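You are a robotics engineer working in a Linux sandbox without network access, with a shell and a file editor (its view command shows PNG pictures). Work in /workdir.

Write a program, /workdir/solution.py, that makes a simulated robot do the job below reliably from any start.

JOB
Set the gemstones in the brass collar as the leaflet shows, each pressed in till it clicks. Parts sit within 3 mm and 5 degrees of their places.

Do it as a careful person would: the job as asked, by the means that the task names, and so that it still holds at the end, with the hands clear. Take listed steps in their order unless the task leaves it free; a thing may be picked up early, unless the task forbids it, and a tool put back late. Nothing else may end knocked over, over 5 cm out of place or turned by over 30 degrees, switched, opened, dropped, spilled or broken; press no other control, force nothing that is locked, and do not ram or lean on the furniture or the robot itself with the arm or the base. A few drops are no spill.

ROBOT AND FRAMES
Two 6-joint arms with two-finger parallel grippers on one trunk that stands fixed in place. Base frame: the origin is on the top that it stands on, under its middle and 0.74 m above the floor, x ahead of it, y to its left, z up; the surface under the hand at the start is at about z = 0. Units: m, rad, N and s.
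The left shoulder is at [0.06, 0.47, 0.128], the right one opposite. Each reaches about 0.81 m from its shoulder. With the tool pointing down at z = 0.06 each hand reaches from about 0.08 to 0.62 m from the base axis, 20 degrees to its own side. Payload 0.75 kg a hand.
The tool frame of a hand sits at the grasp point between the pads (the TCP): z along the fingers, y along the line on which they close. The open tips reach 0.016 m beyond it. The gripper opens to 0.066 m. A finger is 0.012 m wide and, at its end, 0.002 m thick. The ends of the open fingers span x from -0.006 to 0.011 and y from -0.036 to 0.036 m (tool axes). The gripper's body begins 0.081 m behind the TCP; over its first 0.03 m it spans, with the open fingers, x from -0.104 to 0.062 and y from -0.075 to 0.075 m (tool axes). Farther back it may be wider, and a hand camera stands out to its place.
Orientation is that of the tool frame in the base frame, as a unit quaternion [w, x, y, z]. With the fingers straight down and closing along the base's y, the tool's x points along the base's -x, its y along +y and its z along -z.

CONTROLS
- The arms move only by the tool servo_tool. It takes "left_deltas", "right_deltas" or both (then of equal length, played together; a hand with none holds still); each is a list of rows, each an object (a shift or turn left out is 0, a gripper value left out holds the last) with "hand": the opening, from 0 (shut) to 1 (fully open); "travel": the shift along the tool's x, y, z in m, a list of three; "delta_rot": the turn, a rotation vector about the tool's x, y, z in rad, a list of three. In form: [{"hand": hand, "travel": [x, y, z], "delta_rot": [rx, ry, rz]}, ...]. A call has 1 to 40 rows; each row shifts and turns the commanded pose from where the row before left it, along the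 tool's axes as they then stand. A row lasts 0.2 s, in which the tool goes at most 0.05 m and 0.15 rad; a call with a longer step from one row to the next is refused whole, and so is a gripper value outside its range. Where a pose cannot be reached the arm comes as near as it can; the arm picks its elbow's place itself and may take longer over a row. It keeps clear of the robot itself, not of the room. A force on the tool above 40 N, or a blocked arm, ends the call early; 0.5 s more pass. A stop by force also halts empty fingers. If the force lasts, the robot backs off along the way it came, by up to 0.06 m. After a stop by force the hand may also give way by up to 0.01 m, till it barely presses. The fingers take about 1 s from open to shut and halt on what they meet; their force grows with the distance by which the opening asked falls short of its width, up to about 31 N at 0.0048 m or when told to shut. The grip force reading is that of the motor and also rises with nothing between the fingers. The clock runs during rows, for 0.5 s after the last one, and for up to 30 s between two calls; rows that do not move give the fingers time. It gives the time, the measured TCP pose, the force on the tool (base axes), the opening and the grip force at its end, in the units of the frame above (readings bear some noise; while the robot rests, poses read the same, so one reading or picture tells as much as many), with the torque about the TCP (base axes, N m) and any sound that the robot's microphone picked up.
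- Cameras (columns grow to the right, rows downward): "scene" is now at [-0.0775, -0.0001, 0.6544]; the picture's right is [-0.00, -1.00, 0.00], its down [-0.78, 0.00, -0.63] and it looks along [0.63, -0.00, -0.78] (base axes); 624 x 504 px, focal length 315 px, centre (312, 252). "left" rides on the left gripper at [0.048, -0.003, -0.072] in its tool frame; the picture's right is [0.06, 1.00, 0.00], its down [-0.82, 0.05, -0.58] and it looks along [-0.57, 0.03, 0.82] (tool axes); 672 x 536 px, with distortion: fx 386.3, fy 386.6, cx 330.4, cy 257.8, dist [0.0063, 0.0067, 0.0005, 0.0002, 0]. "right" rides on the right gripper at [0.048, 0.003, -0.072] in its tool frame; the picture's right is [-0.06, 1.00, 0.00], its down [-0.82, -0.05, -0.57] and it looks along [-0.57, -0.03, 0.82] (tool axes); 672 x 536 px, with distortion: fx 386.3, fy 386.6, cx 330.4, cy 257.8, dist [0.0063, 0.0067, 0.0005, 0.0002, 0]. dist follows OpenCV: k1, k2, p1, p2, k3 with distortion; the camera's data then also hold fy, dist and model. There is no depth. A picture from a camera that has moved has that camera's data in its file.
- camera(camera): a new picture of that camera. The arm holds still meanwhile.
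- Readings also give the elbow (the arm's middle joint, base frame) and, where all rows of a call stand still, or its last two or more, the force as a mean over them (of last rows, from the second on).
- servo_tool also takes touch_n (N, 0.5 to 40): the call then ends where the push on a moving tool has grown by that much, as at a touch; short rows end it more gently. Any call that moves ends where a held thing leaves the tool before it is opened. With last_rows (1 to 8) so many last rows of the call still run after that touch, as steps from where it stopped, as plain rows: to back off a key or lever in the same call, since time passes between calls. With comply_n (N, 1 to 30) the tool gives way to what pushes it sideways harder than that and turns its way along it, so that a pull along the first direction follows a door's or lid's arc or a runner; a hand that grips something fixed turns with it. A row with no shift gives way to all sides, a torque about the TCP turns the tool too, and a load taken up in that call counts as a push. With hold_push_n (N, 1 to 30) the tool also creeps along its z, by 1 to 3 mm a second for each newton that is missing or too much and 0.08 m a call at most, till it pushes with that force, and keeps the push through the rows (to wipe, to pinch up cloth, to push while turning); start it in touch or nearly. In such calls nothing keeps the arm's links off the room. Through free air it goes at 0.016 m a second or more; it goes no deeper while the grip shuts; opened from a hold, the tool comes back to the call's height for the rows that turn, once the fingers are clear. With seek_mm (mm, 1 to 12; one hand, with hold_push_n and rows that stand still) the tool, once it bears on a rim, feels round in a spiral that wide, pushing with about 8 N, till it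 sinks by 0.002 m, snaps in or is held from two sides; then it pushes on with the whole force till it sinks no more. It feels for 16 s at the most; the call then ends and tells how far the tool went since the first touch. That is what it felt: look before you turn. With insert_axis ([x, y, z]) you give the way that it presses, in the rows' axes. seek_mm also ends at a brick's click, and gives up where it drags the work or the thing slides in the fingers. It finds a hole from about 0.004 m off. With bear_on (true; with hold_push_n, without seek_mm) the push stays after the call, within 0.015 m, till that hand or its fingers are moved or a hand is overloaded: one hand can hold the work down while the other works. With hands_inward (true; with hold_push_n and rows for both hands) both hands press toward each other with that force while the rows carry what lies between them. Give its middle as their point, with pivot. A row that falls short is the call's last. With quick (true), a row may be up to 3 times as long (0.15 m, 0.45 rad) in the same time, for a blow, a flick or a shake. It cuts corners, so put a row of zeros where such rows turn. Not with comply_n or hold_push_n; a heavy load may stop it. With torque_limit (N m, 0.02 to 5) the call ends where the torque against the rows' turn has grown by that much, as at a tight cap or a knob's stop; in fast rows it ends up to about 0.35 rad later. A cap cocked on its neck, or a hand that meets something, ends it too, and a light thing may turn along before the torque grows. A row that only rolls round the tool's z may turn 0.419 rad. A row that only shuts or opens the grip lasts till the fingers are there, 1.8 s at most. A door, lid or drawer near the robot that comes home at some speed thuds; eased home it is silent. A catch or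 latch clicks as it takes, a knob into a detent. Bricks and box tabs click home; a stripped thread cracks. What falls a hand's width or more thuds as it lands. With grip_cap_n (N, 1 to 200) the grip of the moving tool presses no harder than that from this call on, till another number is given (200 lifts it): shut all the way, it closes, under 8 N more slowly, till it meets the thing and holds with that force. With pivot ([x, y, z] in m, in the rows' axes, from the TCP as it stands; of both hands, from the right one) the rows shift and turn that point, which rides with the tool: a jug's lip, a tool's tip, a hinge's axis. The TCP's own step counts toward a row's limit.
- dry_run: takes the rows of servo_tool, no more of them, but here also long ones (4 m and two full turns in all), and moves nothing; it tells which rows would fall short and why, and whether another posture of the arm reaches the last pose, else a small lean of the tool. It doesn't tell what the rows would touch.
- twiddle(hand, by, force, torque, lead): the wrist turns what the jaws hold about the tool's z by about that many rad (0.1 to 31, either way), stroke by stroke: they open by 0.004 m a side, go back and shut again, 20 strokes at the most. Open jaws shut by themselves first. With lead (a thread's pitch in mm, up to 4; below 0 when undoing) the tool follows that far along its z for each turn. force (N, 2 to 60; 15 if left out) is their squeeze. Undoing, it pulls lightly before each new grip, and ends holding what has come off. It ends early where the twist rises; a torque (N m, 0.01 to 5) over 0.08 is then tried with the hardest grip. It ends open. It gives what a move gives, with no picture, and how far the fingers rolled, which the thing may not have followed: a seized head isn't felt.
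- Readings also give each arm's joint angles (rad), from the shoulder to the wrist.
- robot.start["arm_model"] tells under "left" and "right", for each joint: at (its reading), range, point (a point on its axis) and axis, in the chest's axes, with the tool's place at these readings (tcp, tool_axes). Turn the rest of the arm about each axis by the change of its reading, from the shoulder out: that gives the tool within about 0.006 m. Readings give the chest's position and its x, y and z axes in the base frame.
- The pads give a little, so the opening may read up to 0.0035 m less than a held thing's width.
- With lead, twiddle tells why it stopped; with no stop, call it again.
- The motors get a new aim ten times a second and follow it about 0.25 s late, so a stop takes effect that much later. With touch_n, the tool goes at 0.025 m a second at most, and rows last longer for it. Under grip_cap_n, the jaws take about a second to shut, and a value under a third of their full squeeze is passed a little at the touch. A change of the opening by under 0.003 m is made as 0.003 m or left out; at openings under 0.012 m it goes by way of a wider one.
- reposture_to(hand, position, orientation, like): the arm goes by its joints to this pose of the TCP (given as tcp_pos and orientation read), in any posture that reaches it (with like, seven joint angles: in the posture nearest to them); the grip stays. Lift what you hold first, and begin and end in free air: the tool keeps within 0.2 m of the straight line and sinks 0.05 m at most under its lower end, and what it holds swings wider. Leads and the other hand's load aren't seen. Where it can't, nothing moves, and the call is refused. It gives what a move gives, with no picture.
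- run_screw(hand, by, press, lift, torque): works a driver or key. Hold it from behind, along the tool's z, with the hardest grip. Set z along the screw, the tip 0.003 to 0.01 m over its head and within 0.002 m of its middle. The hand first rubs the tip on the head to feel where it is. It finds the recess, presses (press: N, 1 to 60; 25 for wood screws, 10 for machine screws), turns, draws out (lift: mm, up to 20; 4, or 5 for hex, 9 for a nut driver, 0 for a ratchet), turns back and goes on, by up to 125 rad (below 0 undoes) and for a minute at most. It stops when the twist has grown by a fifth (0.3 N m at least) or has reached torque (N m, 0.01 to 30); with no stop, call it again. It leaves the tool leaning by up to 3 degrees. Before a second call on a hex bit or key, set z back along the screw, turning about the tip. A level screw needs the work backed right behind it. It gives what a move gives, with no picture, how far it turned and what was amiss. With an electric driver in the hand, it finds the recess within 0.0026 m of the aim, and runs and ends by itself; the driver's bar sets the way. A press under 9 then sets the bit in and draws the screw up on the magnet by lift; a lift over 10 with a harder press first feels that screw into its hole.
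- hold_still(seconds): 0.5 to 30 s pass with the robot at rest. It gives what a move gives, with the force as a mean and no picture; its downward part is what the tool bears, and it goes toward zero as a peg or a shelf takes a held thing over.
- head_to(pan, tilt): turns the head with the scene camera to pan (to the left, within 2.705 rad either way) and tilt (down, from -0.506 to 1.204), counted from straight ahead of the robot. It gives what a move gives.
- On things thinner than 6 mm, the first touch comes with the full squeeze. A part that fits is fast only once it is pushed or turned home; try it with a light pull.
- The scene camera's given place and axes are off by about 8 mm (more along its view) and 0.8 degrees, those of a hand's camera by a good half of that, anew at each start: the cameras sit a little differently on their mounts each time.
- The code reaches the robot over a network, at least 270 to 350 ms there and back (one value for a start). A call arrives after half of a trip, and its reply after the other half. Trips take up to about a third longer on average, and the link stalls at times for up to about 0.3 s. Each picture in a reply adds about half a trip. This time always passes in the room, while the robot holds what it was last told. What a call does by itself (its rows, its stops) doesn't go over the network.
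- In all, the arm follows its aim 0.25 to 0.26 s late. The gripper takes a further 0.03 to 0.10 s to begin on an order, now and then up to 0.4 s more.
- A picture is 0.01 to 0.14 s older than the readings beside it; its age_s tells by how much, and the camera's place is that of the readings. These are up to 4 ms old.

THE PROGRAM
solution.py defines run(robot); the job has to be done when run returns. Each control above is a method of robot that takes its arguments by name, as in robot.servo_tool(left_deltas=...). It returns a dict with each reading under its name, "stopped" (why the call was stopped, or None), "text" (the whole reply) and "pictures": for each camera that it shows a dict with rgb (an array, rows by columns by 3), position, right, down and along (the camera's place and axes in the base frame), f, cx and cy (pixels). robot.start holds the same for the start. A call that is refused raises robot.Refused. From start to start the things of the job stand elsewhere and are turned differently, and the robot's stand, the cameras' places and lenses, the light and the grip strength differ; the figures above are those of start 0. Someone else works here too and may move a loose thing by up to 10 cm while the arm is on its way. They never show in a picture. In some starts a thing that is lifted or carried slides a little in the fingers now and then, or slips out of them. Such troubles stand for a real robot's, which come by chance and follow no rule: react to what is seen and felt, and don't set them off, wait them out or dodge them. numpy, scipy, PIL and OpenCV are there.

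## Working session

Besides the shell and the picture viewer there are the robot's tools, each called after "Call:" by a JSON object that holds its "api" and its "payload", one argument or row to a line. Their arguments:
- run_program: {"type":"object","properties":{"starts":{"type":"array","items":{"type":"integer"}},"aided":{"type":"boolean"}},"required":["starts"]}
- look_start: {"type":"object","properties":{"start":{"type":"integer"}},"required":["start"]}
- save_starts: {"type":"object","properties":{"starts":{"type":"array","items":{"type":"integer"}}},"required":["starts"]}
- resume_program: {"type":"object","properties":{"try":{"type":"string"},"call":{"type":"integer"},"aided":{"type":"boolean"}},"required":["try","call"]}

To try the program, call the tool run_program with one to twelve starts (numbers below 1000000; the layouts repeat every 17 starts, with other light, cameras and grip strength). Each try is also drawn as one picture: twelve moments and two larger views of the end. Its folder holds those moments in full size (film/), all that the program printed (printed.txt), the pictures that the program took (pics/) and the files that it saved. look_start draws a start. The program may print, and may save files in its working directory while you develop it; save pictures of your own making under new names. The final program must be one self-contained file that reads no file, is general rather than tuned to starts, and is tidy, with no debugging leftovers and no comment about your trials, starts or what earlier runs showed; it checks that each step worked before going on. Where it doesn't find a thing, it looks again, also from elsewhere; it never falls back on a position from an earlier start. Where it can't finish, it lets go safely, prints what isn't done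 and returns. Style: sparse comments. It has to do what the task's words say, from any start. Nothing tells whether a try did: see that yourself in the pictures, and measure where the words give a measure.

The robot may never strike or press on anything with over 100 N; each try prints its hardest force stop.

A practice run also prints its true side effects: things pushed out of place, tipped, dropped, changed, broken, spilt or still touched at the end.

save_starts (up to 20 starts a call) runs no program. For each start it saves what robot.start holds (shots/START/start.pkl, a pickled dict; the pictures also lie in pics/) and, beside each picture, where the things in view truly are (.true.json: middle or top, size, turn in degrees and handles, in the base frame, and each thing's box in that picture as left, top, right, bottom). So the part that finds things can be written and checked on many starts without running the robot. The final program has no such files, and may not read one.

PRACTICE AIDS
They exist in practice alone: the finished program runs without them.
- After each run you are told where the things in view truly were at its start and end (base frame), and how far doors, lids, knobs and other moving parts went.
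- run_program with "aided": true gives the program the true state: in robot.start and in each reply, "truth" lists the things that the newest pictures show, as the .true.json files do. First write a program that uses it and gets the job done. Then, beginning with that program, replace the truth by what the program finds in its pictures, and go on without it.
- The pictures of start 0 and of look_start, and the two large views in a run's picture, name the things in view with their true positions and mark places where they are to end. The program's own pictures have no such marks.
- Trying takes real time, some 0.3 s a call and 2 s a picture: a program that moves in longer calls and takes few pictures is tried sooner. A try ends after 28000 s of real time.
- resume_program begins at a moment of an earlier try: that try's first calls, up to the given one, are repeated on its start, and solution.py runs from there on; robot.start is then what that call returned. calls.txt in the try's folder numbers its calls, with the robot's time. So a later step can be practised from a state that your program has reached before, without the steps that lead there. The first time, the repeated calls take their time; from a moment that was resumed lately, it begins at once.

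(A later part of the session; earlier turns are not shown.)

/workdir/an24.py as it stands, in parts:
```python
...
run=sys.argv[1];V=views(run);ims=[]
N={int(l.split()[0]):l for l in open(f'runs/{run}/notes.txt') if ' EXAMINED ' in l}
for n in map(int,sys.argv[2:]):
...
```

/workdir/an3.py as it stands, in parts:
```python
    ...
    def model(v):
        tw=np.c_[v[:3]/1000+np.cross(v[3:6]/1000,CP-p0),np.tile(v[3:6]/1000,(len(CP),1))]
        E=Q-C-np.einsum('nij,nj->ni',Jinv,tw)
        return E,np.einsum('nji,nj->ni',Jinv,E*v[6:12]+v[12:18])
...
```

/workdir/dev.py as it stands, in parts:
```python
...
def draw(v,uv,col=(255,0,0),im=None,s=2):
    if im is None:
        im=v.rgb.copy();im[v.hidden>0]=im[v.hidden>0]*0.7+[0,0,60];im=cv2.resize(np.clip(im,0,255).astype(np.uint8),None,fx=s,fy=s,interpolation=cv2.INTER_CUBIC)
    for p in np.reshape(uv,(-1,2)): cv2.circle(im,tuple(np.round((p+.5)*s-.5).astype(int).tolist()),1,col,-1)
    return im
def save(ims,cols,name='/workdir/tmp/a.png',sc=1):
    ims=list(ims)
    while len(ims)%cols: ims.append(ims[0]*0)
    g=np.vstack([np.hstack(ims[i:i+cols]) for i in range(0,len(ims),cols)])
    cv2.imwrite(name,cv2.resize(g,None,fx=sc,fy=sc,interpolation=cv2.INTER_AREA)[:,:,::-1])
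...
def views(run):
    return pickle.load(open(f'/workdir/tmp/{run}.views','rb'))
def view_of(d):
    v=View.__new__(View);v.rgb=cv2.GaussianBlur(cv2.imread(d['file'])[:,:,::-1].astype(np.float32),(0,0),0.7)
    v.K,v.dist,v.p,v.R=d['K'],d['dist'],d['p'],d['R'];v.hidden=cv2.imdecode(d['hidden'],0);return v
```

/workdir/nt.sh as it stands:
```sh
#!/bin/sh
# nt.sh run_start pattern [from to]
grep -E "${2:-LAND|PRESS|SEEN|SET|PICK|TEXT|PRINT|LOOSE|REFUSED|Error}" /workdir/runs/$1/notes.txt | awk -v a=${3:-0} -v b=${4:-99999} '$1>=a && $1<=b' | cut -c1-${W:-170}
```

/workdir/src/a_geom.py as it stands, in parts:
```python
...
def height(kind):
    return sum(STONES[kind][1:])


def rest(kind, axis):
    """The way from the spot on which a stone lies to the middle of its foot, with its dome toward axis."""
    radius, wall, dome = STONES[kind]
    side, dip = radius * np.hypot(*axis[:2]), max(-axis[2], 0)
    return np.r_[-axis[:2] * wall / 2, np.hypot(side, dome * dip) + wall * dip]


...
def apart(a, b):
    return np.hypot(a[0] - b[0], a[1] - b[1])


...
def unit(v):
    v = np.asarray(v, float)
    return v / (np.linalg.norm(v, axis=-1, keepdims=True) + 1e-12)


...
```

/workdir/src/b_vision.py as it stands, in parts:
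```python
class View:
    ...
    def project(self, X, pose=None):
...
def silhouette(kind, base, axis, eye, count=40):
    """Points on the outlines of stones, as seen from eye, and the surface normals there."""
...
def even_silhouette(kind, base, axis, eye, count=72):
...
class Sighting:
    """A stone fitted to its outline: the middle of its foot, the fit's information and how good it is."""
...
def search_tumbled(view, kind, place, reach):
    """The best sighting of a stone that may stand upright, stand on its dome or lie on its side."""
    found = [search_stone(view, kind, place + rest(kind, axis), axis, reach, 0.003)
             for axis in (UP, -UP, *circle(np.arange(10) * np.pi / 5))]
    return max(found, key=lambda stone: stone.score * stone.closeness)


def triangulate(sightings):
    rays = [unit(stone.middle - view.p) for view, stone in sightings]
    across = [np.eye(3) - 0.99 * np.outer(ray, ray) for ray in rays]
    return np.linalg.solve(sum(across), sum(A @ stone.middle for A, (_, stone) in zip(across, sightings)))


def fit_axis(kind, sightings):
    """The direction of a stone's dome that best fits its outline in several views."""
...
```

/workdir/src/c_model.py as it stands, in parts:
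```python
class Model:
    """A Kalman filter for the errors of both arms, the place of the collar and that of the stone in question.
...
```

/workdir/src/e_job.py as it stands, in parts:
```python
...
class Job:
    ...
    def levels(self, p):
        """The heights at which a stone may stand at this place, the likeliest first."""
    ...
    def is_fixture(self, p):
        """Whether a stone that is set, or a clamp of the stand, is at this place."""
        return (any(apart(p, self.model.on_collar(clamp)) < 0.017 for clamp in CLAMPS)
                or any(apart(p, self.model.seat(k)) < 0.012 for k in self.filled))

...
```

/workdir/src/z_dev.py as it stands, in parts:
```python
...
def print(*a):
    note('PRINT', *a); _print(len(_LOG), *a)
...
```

```bash
cd /workdir; (python3 replay.py 021_start29 & python3 replay.py 021_start25; wait) >/dev/null; W=150 ./nt.sh 021_start25 'TRUTH|FORCED|EXAMINED|BOSS|SET |TEXT' 80 560 | grep -v snap | cut -c1-150| head -50; W=170 ./nt.sh 021_start25 'search|see_stone|PICK|tumbled|see_collar|LOOSE' 530 552
```

```text
  84 FORCED at [277.31, 39.42, 63.52]
  87 TRUTH blue gemstone [0.289, 0.125, 0.008] tilt 0
  99 EXAMINED blue [287.0, 124.89, 5.0] [287.11, 123.53, 5.0] tilt 0.0 az 0.0 truth ([0.289, 0.125, 0.008], 0)
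 130 SET 8 blue None seat [268.11, 9.22, 21.63]
 139 EXAMINED blue [213.73, 304.24, 5.0] [213.96, 302.24, 5.0] tilt 0.0 az 0.0 truth ([0.215, 0.303, 0.013], 0)
 153 FORCED at [256.07, 178.14, 62.42]
 156 TRUTH blue gemstone [0.235, 0.257, 0.013] tilt 0
 168 EXAMINED blue [233.54, 256.54, 5.0] [234.24, 255.49, 5.0] tilt 0.0 az 0.0 truth ([0.235, 0.257, 0.013], 0)
 185 BOSS blue lean 0 dome [-0.0, -0.0, -1.0]
 197 EXAMINED blue [321.59, -21.77, 21.54] [321.04, -21.23, 21.55] tilt 0.0 az 0.0 truth ([0.325, -0.02, 0.03], 0)
 229 SET 4 blue None seat [267.73, -92.52, 21.58]
 245 FORCED at [296.98, 74.99, 61.93]
 248 TRUTH green gemstone [0.283, 0.083, 0.007] tilt 180
 260 EXAMINED green [280.24, 82.36, 5.0] [280.28, 81.14, 5.0] tilt 175.08 az -95.46 truth ([0.283, 0.083, 0.007], 180)
 276 BOSS green lean 0.0 dome [-0.09, 0.0, 1.0]
 285 EXAMINED green [331.55, -15.81, 21.68] [331.04, -16.18, 21.76] tilt 180.0 az 0.0 truth []
 303 BOSS green lean 0.87 dome [-0.64, 0.01, 0.77]
 306 TRUTH green gemstone [0.338, -0.011, 0.032] tilt 90
 312 EXAMINED green [332.48, -15.86, 21.69] [333.3, -11.69, 21.76] tilt 87.33 az -100.02 truth ([0.338, -0.011, 0.032], 90)
 330 BOSS green lean 0.87 dome [-1.0, 0.0, -0.05]
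 339 EXAMINED green [331.4, -15.73, 21.74] [337.06, -5.77, 21.75] tilt 0.0 az 0.0 truth ([0.342, -0.005, 0.029], 0)
 369 SET 12 green None seat [358.33, 26.71, 21.86]
 379 EXAMINED green [202.49, 198.72, 5.0] [202.04, 195.94, 5.0] tilt 0.0 az 0.0 truth ([0.204, 0.197, 0.012], 0)
 394 FORCED at [256.69, 116.19, 61.29]
 397 TRUTH green gemstone [0.181, 0.053, 0.007] tilt 0
 409 EXAMINED green [178.0, 56.9, 5.0] [176.72, 52.91, 5.0] tilt 0.0 az 0.0 truth ([0.181, 0.053, 0.007], 0)
 438 SET 10 green None seat [311.86, 34.58, 21.85]
 447 EXAMINED green [271.14, 301.19, 5.0] [272.02, 299.63, 5.0] tilt 0.0 az 0.0 truth ([0.273, 0.301, 0.012], 0)
 464 FORCED at [285.26, 215.03, 59.31]
 467 TRUTH green gemstone [0.258, 0.25, 0.012] tilt 168
 479 EXAMINED green [256.53, 247.92, 5.0] [256.88, 248.38, 5.0] tilt 169.74 az -117.43 truth ([0.258, 0.25, 0.012], 168)
 498 BOSS green lean 0.0 dome [-0.07, -0.17, 0.98]
 504 TRUTH green gemstone [0.335, -0.016, 0.029] tilt 167
 510 EXAMINED green [331.0, -16.99, 21.8] [330.58, -16.87, 21.82] tilt 166.25 az -169.96 truth ([0.335, -0.016, 0.029], 167)
 535 BOSS green lean 0.0 dome [0.16, 0.18, 0.97]
 538 TRUTH green gemstone [0.337, -0.066, 0.029] tilt 167
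 544 EXAMINED green [332.3, -65.08, 21.91] [332.33, -66.3, 21.91] tilt 167.41 az -84.98 truth ([0.337, -0.066, 0.029], 167)
 531   search green score 0.96 outline 0.81 off [-1.72, -0.36, 0.89]
 531   see_collar True (155, 0.87) shift [0.13, -0.04, 0.01] collar [308.85, -40.62, -13.87, 1.21]
 538   see_collar True (273, 0.85) shift [0.09, 0.22, 0.0] collar [308.83, -40.64, -14.11, 1.22]
 538   tumbled green score 0.94 outline 0.83 close 0.64 off [-0.28, 1.3, 5.92] [-0.0, -0.0, -1.0]
 541   see_collar True (278, 0.95) shift [-0.04, -0.2, -0.03] collar [308.74, -40.7, -14.44, 1.21]
 541   tumbled green score 0.98 outline 0.99 close 0.58 off [2.47, 0.02, 6.09] [-0.81, -0.59, 0.0]
 544   see_collar True (335, 0.92) shift [-0.02, 0.01, 0.15] collar [308.73, -40.71, -14.37, 1.21]
 544   tumbled green score 0.98 outline 0.85 close 0.46 off [0.81, -1.57, 8.33] [-0.81, 0.59, 0.0]
 544 PICK right green [332.33, -66.3, 21.91]
 547   see_collar True (157, 0.9) shift [-0.04, 0.03, -0.09] collar [308.72, -40.74, -14.24, 1.21]
 547   search green score 1.0 outline 0.94 off [0.01, -0.71, -0.87]
 547   see_stone True shift [0.01, -0.62, -0.65] at [332.25, -65.94, 35.81]
 549   see_collar True (198, 0.9) shift [-0.68, 0.48, -0.25] collar [308.45, -40.98, -14.16, 1.18]
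 549   search green score 0.12 outline 0.68 off [-1.1, 4.83, -15.31]
 549 LOOSE [('g', [329.1, 291.3])]
```

```bash
cd /workdir; W=200 ./nt.sh 021_start25 '.' 547 549; python3 - <<'E'
from dev import *
ims=[]
for d in views('021_start25'):
    if d['n'] in (547,549,652):
        v=view_of(d);ax=np.array([0.02,-0.22,-0.975])
        ims.append(draw(v,v.project(silhouette('green',np.array([.33225,-.06594,.03581]),ax,v.p)[0]),s=1))
save(ims,3,sc=0.9)
E
```

```text
 547   see_collar True (157, 0.9) shift [-0.04, 0.03, -0.09] collar [308.72, -40.74, -14.24, 1.21]
 547   search green score 1.0 outline 0.94 off [0.01, -0.71, -0.87]
 547   see_stone True shift [0.01, -0.62, -0.65] at [332.25, -65.94, 35.81]
 548       r tip [333.45, -66.69, 47.09] lag [0, 20, 6, 0, -1, -2] F [2.0, 1.9, 0.5] w 33.8 0.0
 548    move err [1.12, 0.22, 1.57]
 549   see_collar True (198, 0.9) shift [-0.68, 0.48, -0.25] collar [308.45, -40.98, -14.16, 1.18]
 549   search green score 0.12 outline 0.68 off [-1.1, 4.83, -15.31]
 549 LOOSE [('g', [329.1, 291.3])]
 549 PRINT a green stone is no longer where it was seen
```

View /workdir/tmp/a.png

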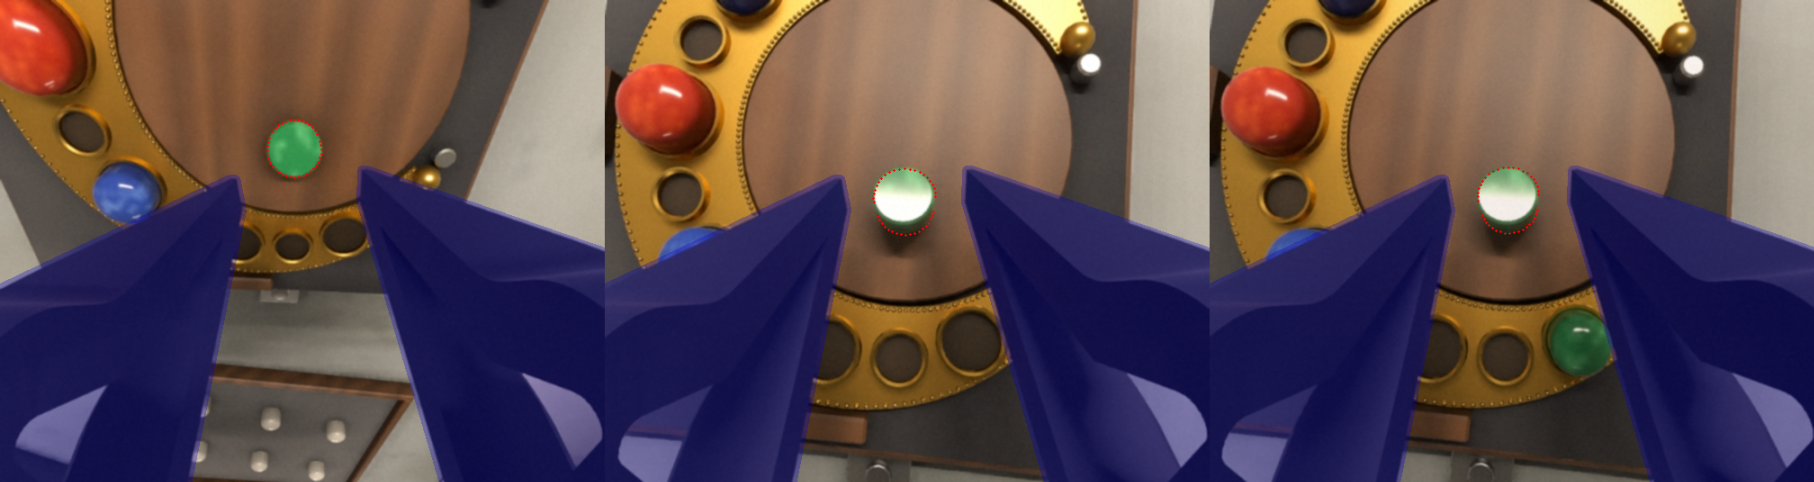

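```bash
cd /workdir; W=160 ./nt.sh 021_start29 'TRUTH|FORCED|EXAMINED|BOSS|PRINT|TEXT|PICK ' 228 320 | grep -v snap; echo; W=150 ./nt.sh 021_start29 'TRUTH|FORCED|EXAMINED|BOSS|SET |TEXT|PRINT|PICKED' 880 1505 | grep -v snap | cut -c1-150| head -90
```

```text
 230 FORCED at [318.75, 76.12, 62.46]
 230 PRINT forced drop
 233 TRUTH blue gemstone [0.352, 0.133, 0.011] tilt 115
 245 EXAMINED blue [358.4, 135.37, 5.0] [358.58, 136.21, 5.0] tilt 116.07 az -154.96 truth ([0.352, 0.133, 0.011], 115)
 245 PICK left blue [358.58, 136.21, 5.0]
 255 PRINT a stone slipped out of the fingers
 258 TRUTH blue gemstone [0.357, 0.134, 0.012] tilt 90
 270 EXAMINED blue [362.45, 134.82, 5.0] [362.87, 135.71, 5.0] tilt 89.6 az -176.85 truth ([0.357, 0.134, 0.012], 90)
 270 PICK left blue [362.87, 135.71, 5.0]
 286 BOSS blue lean 0.87 dome [-0.17, -0.99, -0.0]
 291 TRUTH blue gemstone [0.336, 0.03, 0.034] tilt 90
 295 PRINT a place is out of reach
 311 EXAMINED blue [340.98, 27.57, 22.03] [343.45, 32.38, 22.05] tilt 91.04 az 175.2 truth ([0.336, 0.03, 0.034], 90)
 311 PICK right blue [343.45, 32.38, 22.05]

 883 FORCED at [280.18, -157.82, 61.23]
 883 PRINT forced drop
 886 TRUTH white gemstone [0.271, -0.178, 0.012] tilt 0
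 898 PRINT a white stone is not where it was seen
 907 EXAMINED white [304.56, -76.31, 23.39] [305.13, -87.46, 18.0] tilt 90.61 az -0.62 truth []
 912 PRINT a white stone is no longer where it was seen
 922 PRINT a white stone is not where it was seen
 931 EXAMINED white [332.69, -84.59, 23.39] [339.62, -82.23, 23.35] tilt 77.27 az 83.54 truth []
 936 PRINT a white stone is no longer where it was seen
 946 EXAMINED white [281.19, -160.44, 5.0] [278.56, -175.57, 5.0] tilt 0.0 az 0.0 truth ([0.271, -0.178, 0.012], 0)
 955 PICKED [-0.49, 0.0, 20.77]
 975 SET 3 white None seat [300.01, -56.41, 22.32]
 984 PRINT a white stone is not where it was seen
 993 EXAMINED white [210.64, -219.97, 5.0] [213.24, -218.95, 5.0] tilt 0.0 az 0.0 truth ([0.205, -0.221, 0.012], 0)
1002 PICKED [1.02, 0.02, 19.42]
1022 SET 1 white None seat [347.74, -64.32, 22.29]
1031 EXAMINED white [155.29, -225.26, 5.0] [157.44, -226.23, 5.0] tilt 0.0 az 0.0 truth ([0.15, -0.227, 0.012], 0)
1041 PICKED [0.4, 0.04, 20.07]
1066 SET 5 white None seat [265.66, -18.05, 22.27]
1075 EXAMINED white [292.77, -285.0, 5.0] [292.32, -283.39, 5.0] tilt 0.0 az 0.0 truth ([0.284, -0.286, 0.012], 0)
1084 PICKED [0.29, 0.03, 21.18]
1089 FORCED at [276.12, -96.27, 62.44]
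1089 PRINT forced drop
1092 TRUTH white gemstone [0.248, -0.178, 0.013] tilt 90
1106 EXAMINED white [337.47, 75.61, 23.24] [344.7, 86.66, 23.25] tilt 97.89 az 97.95 truth []
1110 PRINT a white stone is no longer where it was seen
1121 PRINT a white stone is not where it was seen
1130 EXAMINED white [253.46, -175.22, 5.0] [254.59, -176.29, 5.0] tilt 89.4 az -15.19 truth ([0.248, -0.178, 0.013], 90)
1140 PRINT the fingers did not close well on a white stone
1150 EXAMINED white [254.14, -176.12, 5.0] [254.2, -176.52, 5.0] tilt 88.41 az -16.51 truth ([0.248, -0.178, 0.013], 90)
1160 PICKED [-0.4, 4.51, 12.04]
1168 BOSS white lean 0.0 dome [0.0, -1.0, -0.03]
1174 TRUTH white gemstone [0.338, -0.018, 0.03] tilt 90
1180 EXAMINED white [344.85, -15.69, 22.08] [343.8, -16.03, 22.08] tilt 88.79 az 12.38 truth ([0.338, -0.018, 0.03], 90)
1190 PICKED [5.47, 0.03, 13.73]
1198 BOSS white lean 0.87 dome [-1.0, -0.0, -0.02]
1207 EXAMINED white [343.62, 36.79, 22.06] [341.2, 47.97, 22.06] tilt 0.0 az 0.0 truth ([0.335, 0.046, 0.029], 0)
1217 PICKED [3.25, -0.01, 20.3]
1237 SET 11 white None seat [345.22, 87.34, 22.13]
1254 PRINT a white stone is not where it was seen
1263 PRINT a white stone is not where it was seen
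1274 EXAMINED white [327.13, -87.07, 23.13] [320.45, -94.5, 18.0] tilt 84.68 az 178.79 truth []
1283 PRINT the fingers did not close well on a white stone
1293 EXAMINED white [342.4, -95.49, 18.0] [330.65, -90.24, 18.0] tilt 139.34 az 152.99 truth []
1303 PRINT the fingers did not close well on a white stone
1313 EXAMINED white [307.91, -89.45, 18.0] [309.14, -90.51, 18.0] tilt 91.27 az -0.24 truth []
1324 PICKED [4.46, 1.77, 13.13]
1325    TEXT stopped in row 3 (right hand): the force on the tool passed its limit at 55 N (the readings are from after the stop); the commanded pose 
1328    TEXT stopped in row 5 (right hand): the force on the tool passed its limit at 40 N (the readings are from after the stop); the commanded pose 
1329 PRINT the arm was stopped on its way
1330    TEXT stopped in row 3 (right hand): the force on the tool passed its limit at 53 N (the readings are from after the stop); the commanded pose 
1331 PRINT a stone slipped out of the fingers
1349 PRINT a white stone is not where it was seen
1358 PRINT a white stone is not where it was seen
1367 PRINT a white stone is not where it was seen
1376 PRINT a white stone is not where it was seen
1387 EXAMINED white [330.05, -92.5, 18.0] [326.78, -95.9, 18.0] tilt 87.07 az -1.64 truth []
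1397 PRINT the fingers did not close well on a white stone
1410 PRINT a place is out of reach
1419 PRINT a white stone is not where it was seen
1433 PRINT a white stone is not where it was seen
1474 PRINT a place is out of reach
1485 EXAMINED white [306.62, -92.26, 18.0] [308.95, -90.23, 18.0] tilt 94.94 az -2.34 truth []
1495 PICKED [5.08, 1.73, 12.24]
1496    TEXT stopped in row 3 (right hand): the force on the tool passed its limit at 46 N (the readings are from after the stop); the commanded pose 
1499    TEXT stopped in row 5 (right hand): the force on the tool passed its limit at 40 N (the readings are from after the stop); the commanded pose 
1500 PRINT the arm was stopped on its way
1500 PRINT a white stone could not be set
1500 PRINT not done: 2 white still to be set
1501    TEXT stopped in row 3 (right hand): the force on the tool passed its limit at 56 N (the readings are from after the stop); the commanded pose 
```

```bash
cd /workdir; cat > an25.py <<'E'
from dev import *
ims=[]
for run in sys.argv[2:]:
    V={d['n']:d for d in views(run)};L=[l for l in open(f'runs/{run}/notes.txt') if '  tumbled ' in l and sys.argv[1] in l]
    ns=[int(l.split()[0]) for l in L];groups=[];
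    for n,l in zip(ns,L):
        if groups and n-groups[-1][-1][0]<=3 and len(groups[-1])<3 and not any(m for m in V if groups[-1][-1][0]<m<n): groups[-1].append((n,l))
        else: groups.append([(n,l)])
    for g in groups:
        if len(g)<3: continue
        kind=g[0][1].split()[2];ds=[V[n] for n,_ in g];vs=[view_of(d) for d in ds]
        # the place that was examined: 70 mm ahead of the fingertips
        tips=[v.p+v.R@np.array([0,-0.0105,0.0995]) for v in vs]
        place=np.mean([t+0.07*unit(v.R[:,2]*[1,1,0]) for t,v in zip(tips,vs)],0)
        j=Job.__new__(Job);j.model=Model();j.model.x[30:34]=ds[-1]['collar'];j.filled=ds[-1]['filled'];place[2]=j.levels(place)[0]
        S=[(v,search_tumbled(v,kind,place,0.015)) for v in vs]
        m=triangulate(S);miss=[np.linalg.norm(np.cross(m-v.p,unit(s.middle-v.p)))*1000 for v,s in S]
        a=fit_axis(kind,S);ss=[Sighting(v,kind,s.middle-a*height(kind)*0.42,a,0.002) for v,s in S]
        dz=(m-a*height(kind)*0.42-rest(kind,a))[2]-j.levels(m)[0]
        t=[x for x in ds[-1]['truth'] if x['name'].startswith(kind) and apart(x['centre'],m)<0.014]
        f=lambda x:' '.join('%.2f'%y for y in x)
        print(run[-2:],g[-1][0],kind[0],'T%3d'%t[0]['tilt'] if t else 'junk','fix' if j.is_fixture(m) else '   ','tilt %3.0f'%np.degrees(np.arccos(a[2])),'sc',f(s.score for s in ss),'out',f(s.outline for s in ss),'cl',f(s.closeness for s in ss),'miss %.1f dz %.1f'%(max(miss),dz*1000))
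        if len(ims)<90:
          for (v,_),s in zip(S,ss):
            c=v.project(s.middle).round().astype(int)*2;im=draw(v,v.project(even_silhouette(kind,s.base,a,v.p,14)[0]),s=2)
            im=cv2.copyMakeBorder(im,60,60,60,60,0)[c[1]:c[1]+120,c[0]:c[0]+120].copy();cv2.putText(im,str(g[-1][0]),(2,12),0,0.4,(255,255,0),1);ims.append(im)
save(ims,15)
E
python3 an25.py white 021_start29
```

```text
29 898 w junk     tilt  16 sc 0.79 0.07 0.50 out 0.67 0.81 0.74 cl 0.51 0.47 0.53 miss 3.9 dz -5.5
29 907 w junk     tilt  77 sc 0.67 0.40 0.40 out 0.62 0.68 0.71 cl 0.46 0.43 0.41 miss 3.8 dz 3.1
29 922 w junk     tilt   8 sc 0.71 0.50 0.22 out 0.74 0.67 0.76 cl 0.52 0.53 0.46 miss 1.0 dz 0.1
29 931 w junk     tilt  93 sc 0.80 0.63 0.52 out 0.78 0.47 0.46 cl 0.58 0.35 0.32 miss 5.5 dz 6.5
29 946 w T  0     tilt   0 sc 0.89 0.95 0.95 out 0.96 1.00 1.00 cl 0.84 0.89 0.86 miss 0.5 dz 2.0
29 984 w junk     tilt  93 sc 0.51 0.50 0.63 out 0.44 0.47 0.43 cl 0.33 0.36 0.34 miss 1.5 dz -6.2
29 993 w T  0     tilt   0 sc 0.90 0.92 0.93 out 0.88 0.96 1.00 cl 0.80 0.85 0.83 miss 0.4 dz 1.7
29 1031 w T  0     tilt   3 sc 0.88 0.92 0.95 out 0.99 0.96 1.00 cl 0.81 0.82 0.84 miss 0.4 dz 1.2
29 1075 w T  0     tilt   0 sc 0.93 0.95 0.98 out 0.97 1.00 1.00 cl 0.90 0.89 0.90 miss 0.4 dz 2.4
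29 1106 w junk     tilt  77 sc 0.25 0.01 0.45 out 0.81 0.79 0.72 cl 0.49 0.54 0.50 miss 1.0 dz -3.6
29 1121 w T  0 fix tilt   5 sc 0.83 0.81 0.91 out 0.74 0.92 0.92 cl 0.52 0.72 0.76 miss 0.6 dz -0.1
29 1130 w T 90     tilt  89 sc 0.93 0.95 0.95 out 1.00 1.00 1.00 cl 0.83 0.87 0.89 miss 0.7 dz 1.8
29 1150 w T 90     tilt  88 sc 0.94 0.96 0.95 out 1.00 1.00 1.00 cl 0.85 0.87 0.88 miss 0.8 dz 1.5
29 1180 w T 90     tilt  89 sc 1.00 0.98 0.89 out 1.00 0.99 0.86 cl 0.91 0.85 0.66 miss 0.4 dz 1.6
29 1207 w T  0     tilt   2 sc 1.00 0.99 0.80 out 1.00 1.00 0.89 cl 0.94 0.82 0.70 miss 0.1 dz 1.5
29 1254 w junk     tilt  74 sc 0.53 0.38 0.02 out 0.38 0.28 0.54 cl 0.20 0.19 0.29 miss 10.0 dz 15.5
29 1263 w junk     tilt  31 sc 0.57 0.24 0.55 out 0.61 0.43 0.61 cl 0.38 0.27 0.38 miss 9.9 dz -1.7
29 1274 w junk     tilt  87 sc 0.76 0.56 0.60 out 0.67 0.49 0.54 cl 0.54 0.34 0.35 miss 10.0 dz 4.7
29 1293 w junk     tilt  91 sc 0.60 0.59 0.56 out 0.54 0.47 0.57 cl 0.41 0.31 0.35 miss 3.1 dz -4.3
29 1313 w junk     tilt  91 sc 0.88 0.66 0.68 out 0.65 0.75 0.76 cl 0.46 0.46 0.48 miss 7.0 dz 5.2
29 1349 w junk     tilt 175 sc 0.45 0.36 0.18 out 0.71 0.56 0.81 cl 0.54 0.39 0.62 miss 5.1 dz -5.0
29 1358 w T  0 fix tilt   2 sc 1.00 0.96 0.64 out 0.94 0.96 0.86 cl 0.78 0.77 0.65 miss 0.7 dz -0.6
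29 1367 w junk     tilt 174 sc 0.42 0.41 0.22 out 0.69 0.68 0.67 cl 0.54 0.43 0.48 miss 3.8 dz -5.6
29 1376 w junk     tilt  89 sc 0.41 0.46 0.48 out 0.61 0.56 0.60 cl 0.38 0.36 0.43 miss 0.9 dz -4.7
29 1387 w junk     tilt  83 sc 0.74 0.52 0.57 out 0.72 0.65 0.50 cl 0.51 0.43 0.32 miss 11.3 dz -1.2
29 1419 w junk     tilt  88 sc 0.66 0.35 0.62 out 0.68 0.53 0.43 cl 0.34 0.26 0.31 miss 3.1 dz -8.1
29 1433 w junk     tilt  99 sc 0.48 0.49 0.42 out 0.68 0.46 0.44 cl 0.51 0.27 0.32 miss 6.6 dz -8.7
29 1485 w junk     tilt  90 sc 0.82 0.63 0.65 out 0.71 0.71 0.75 cl 0.51 0.46 0.45 miss 11.0 dz -10.3
```

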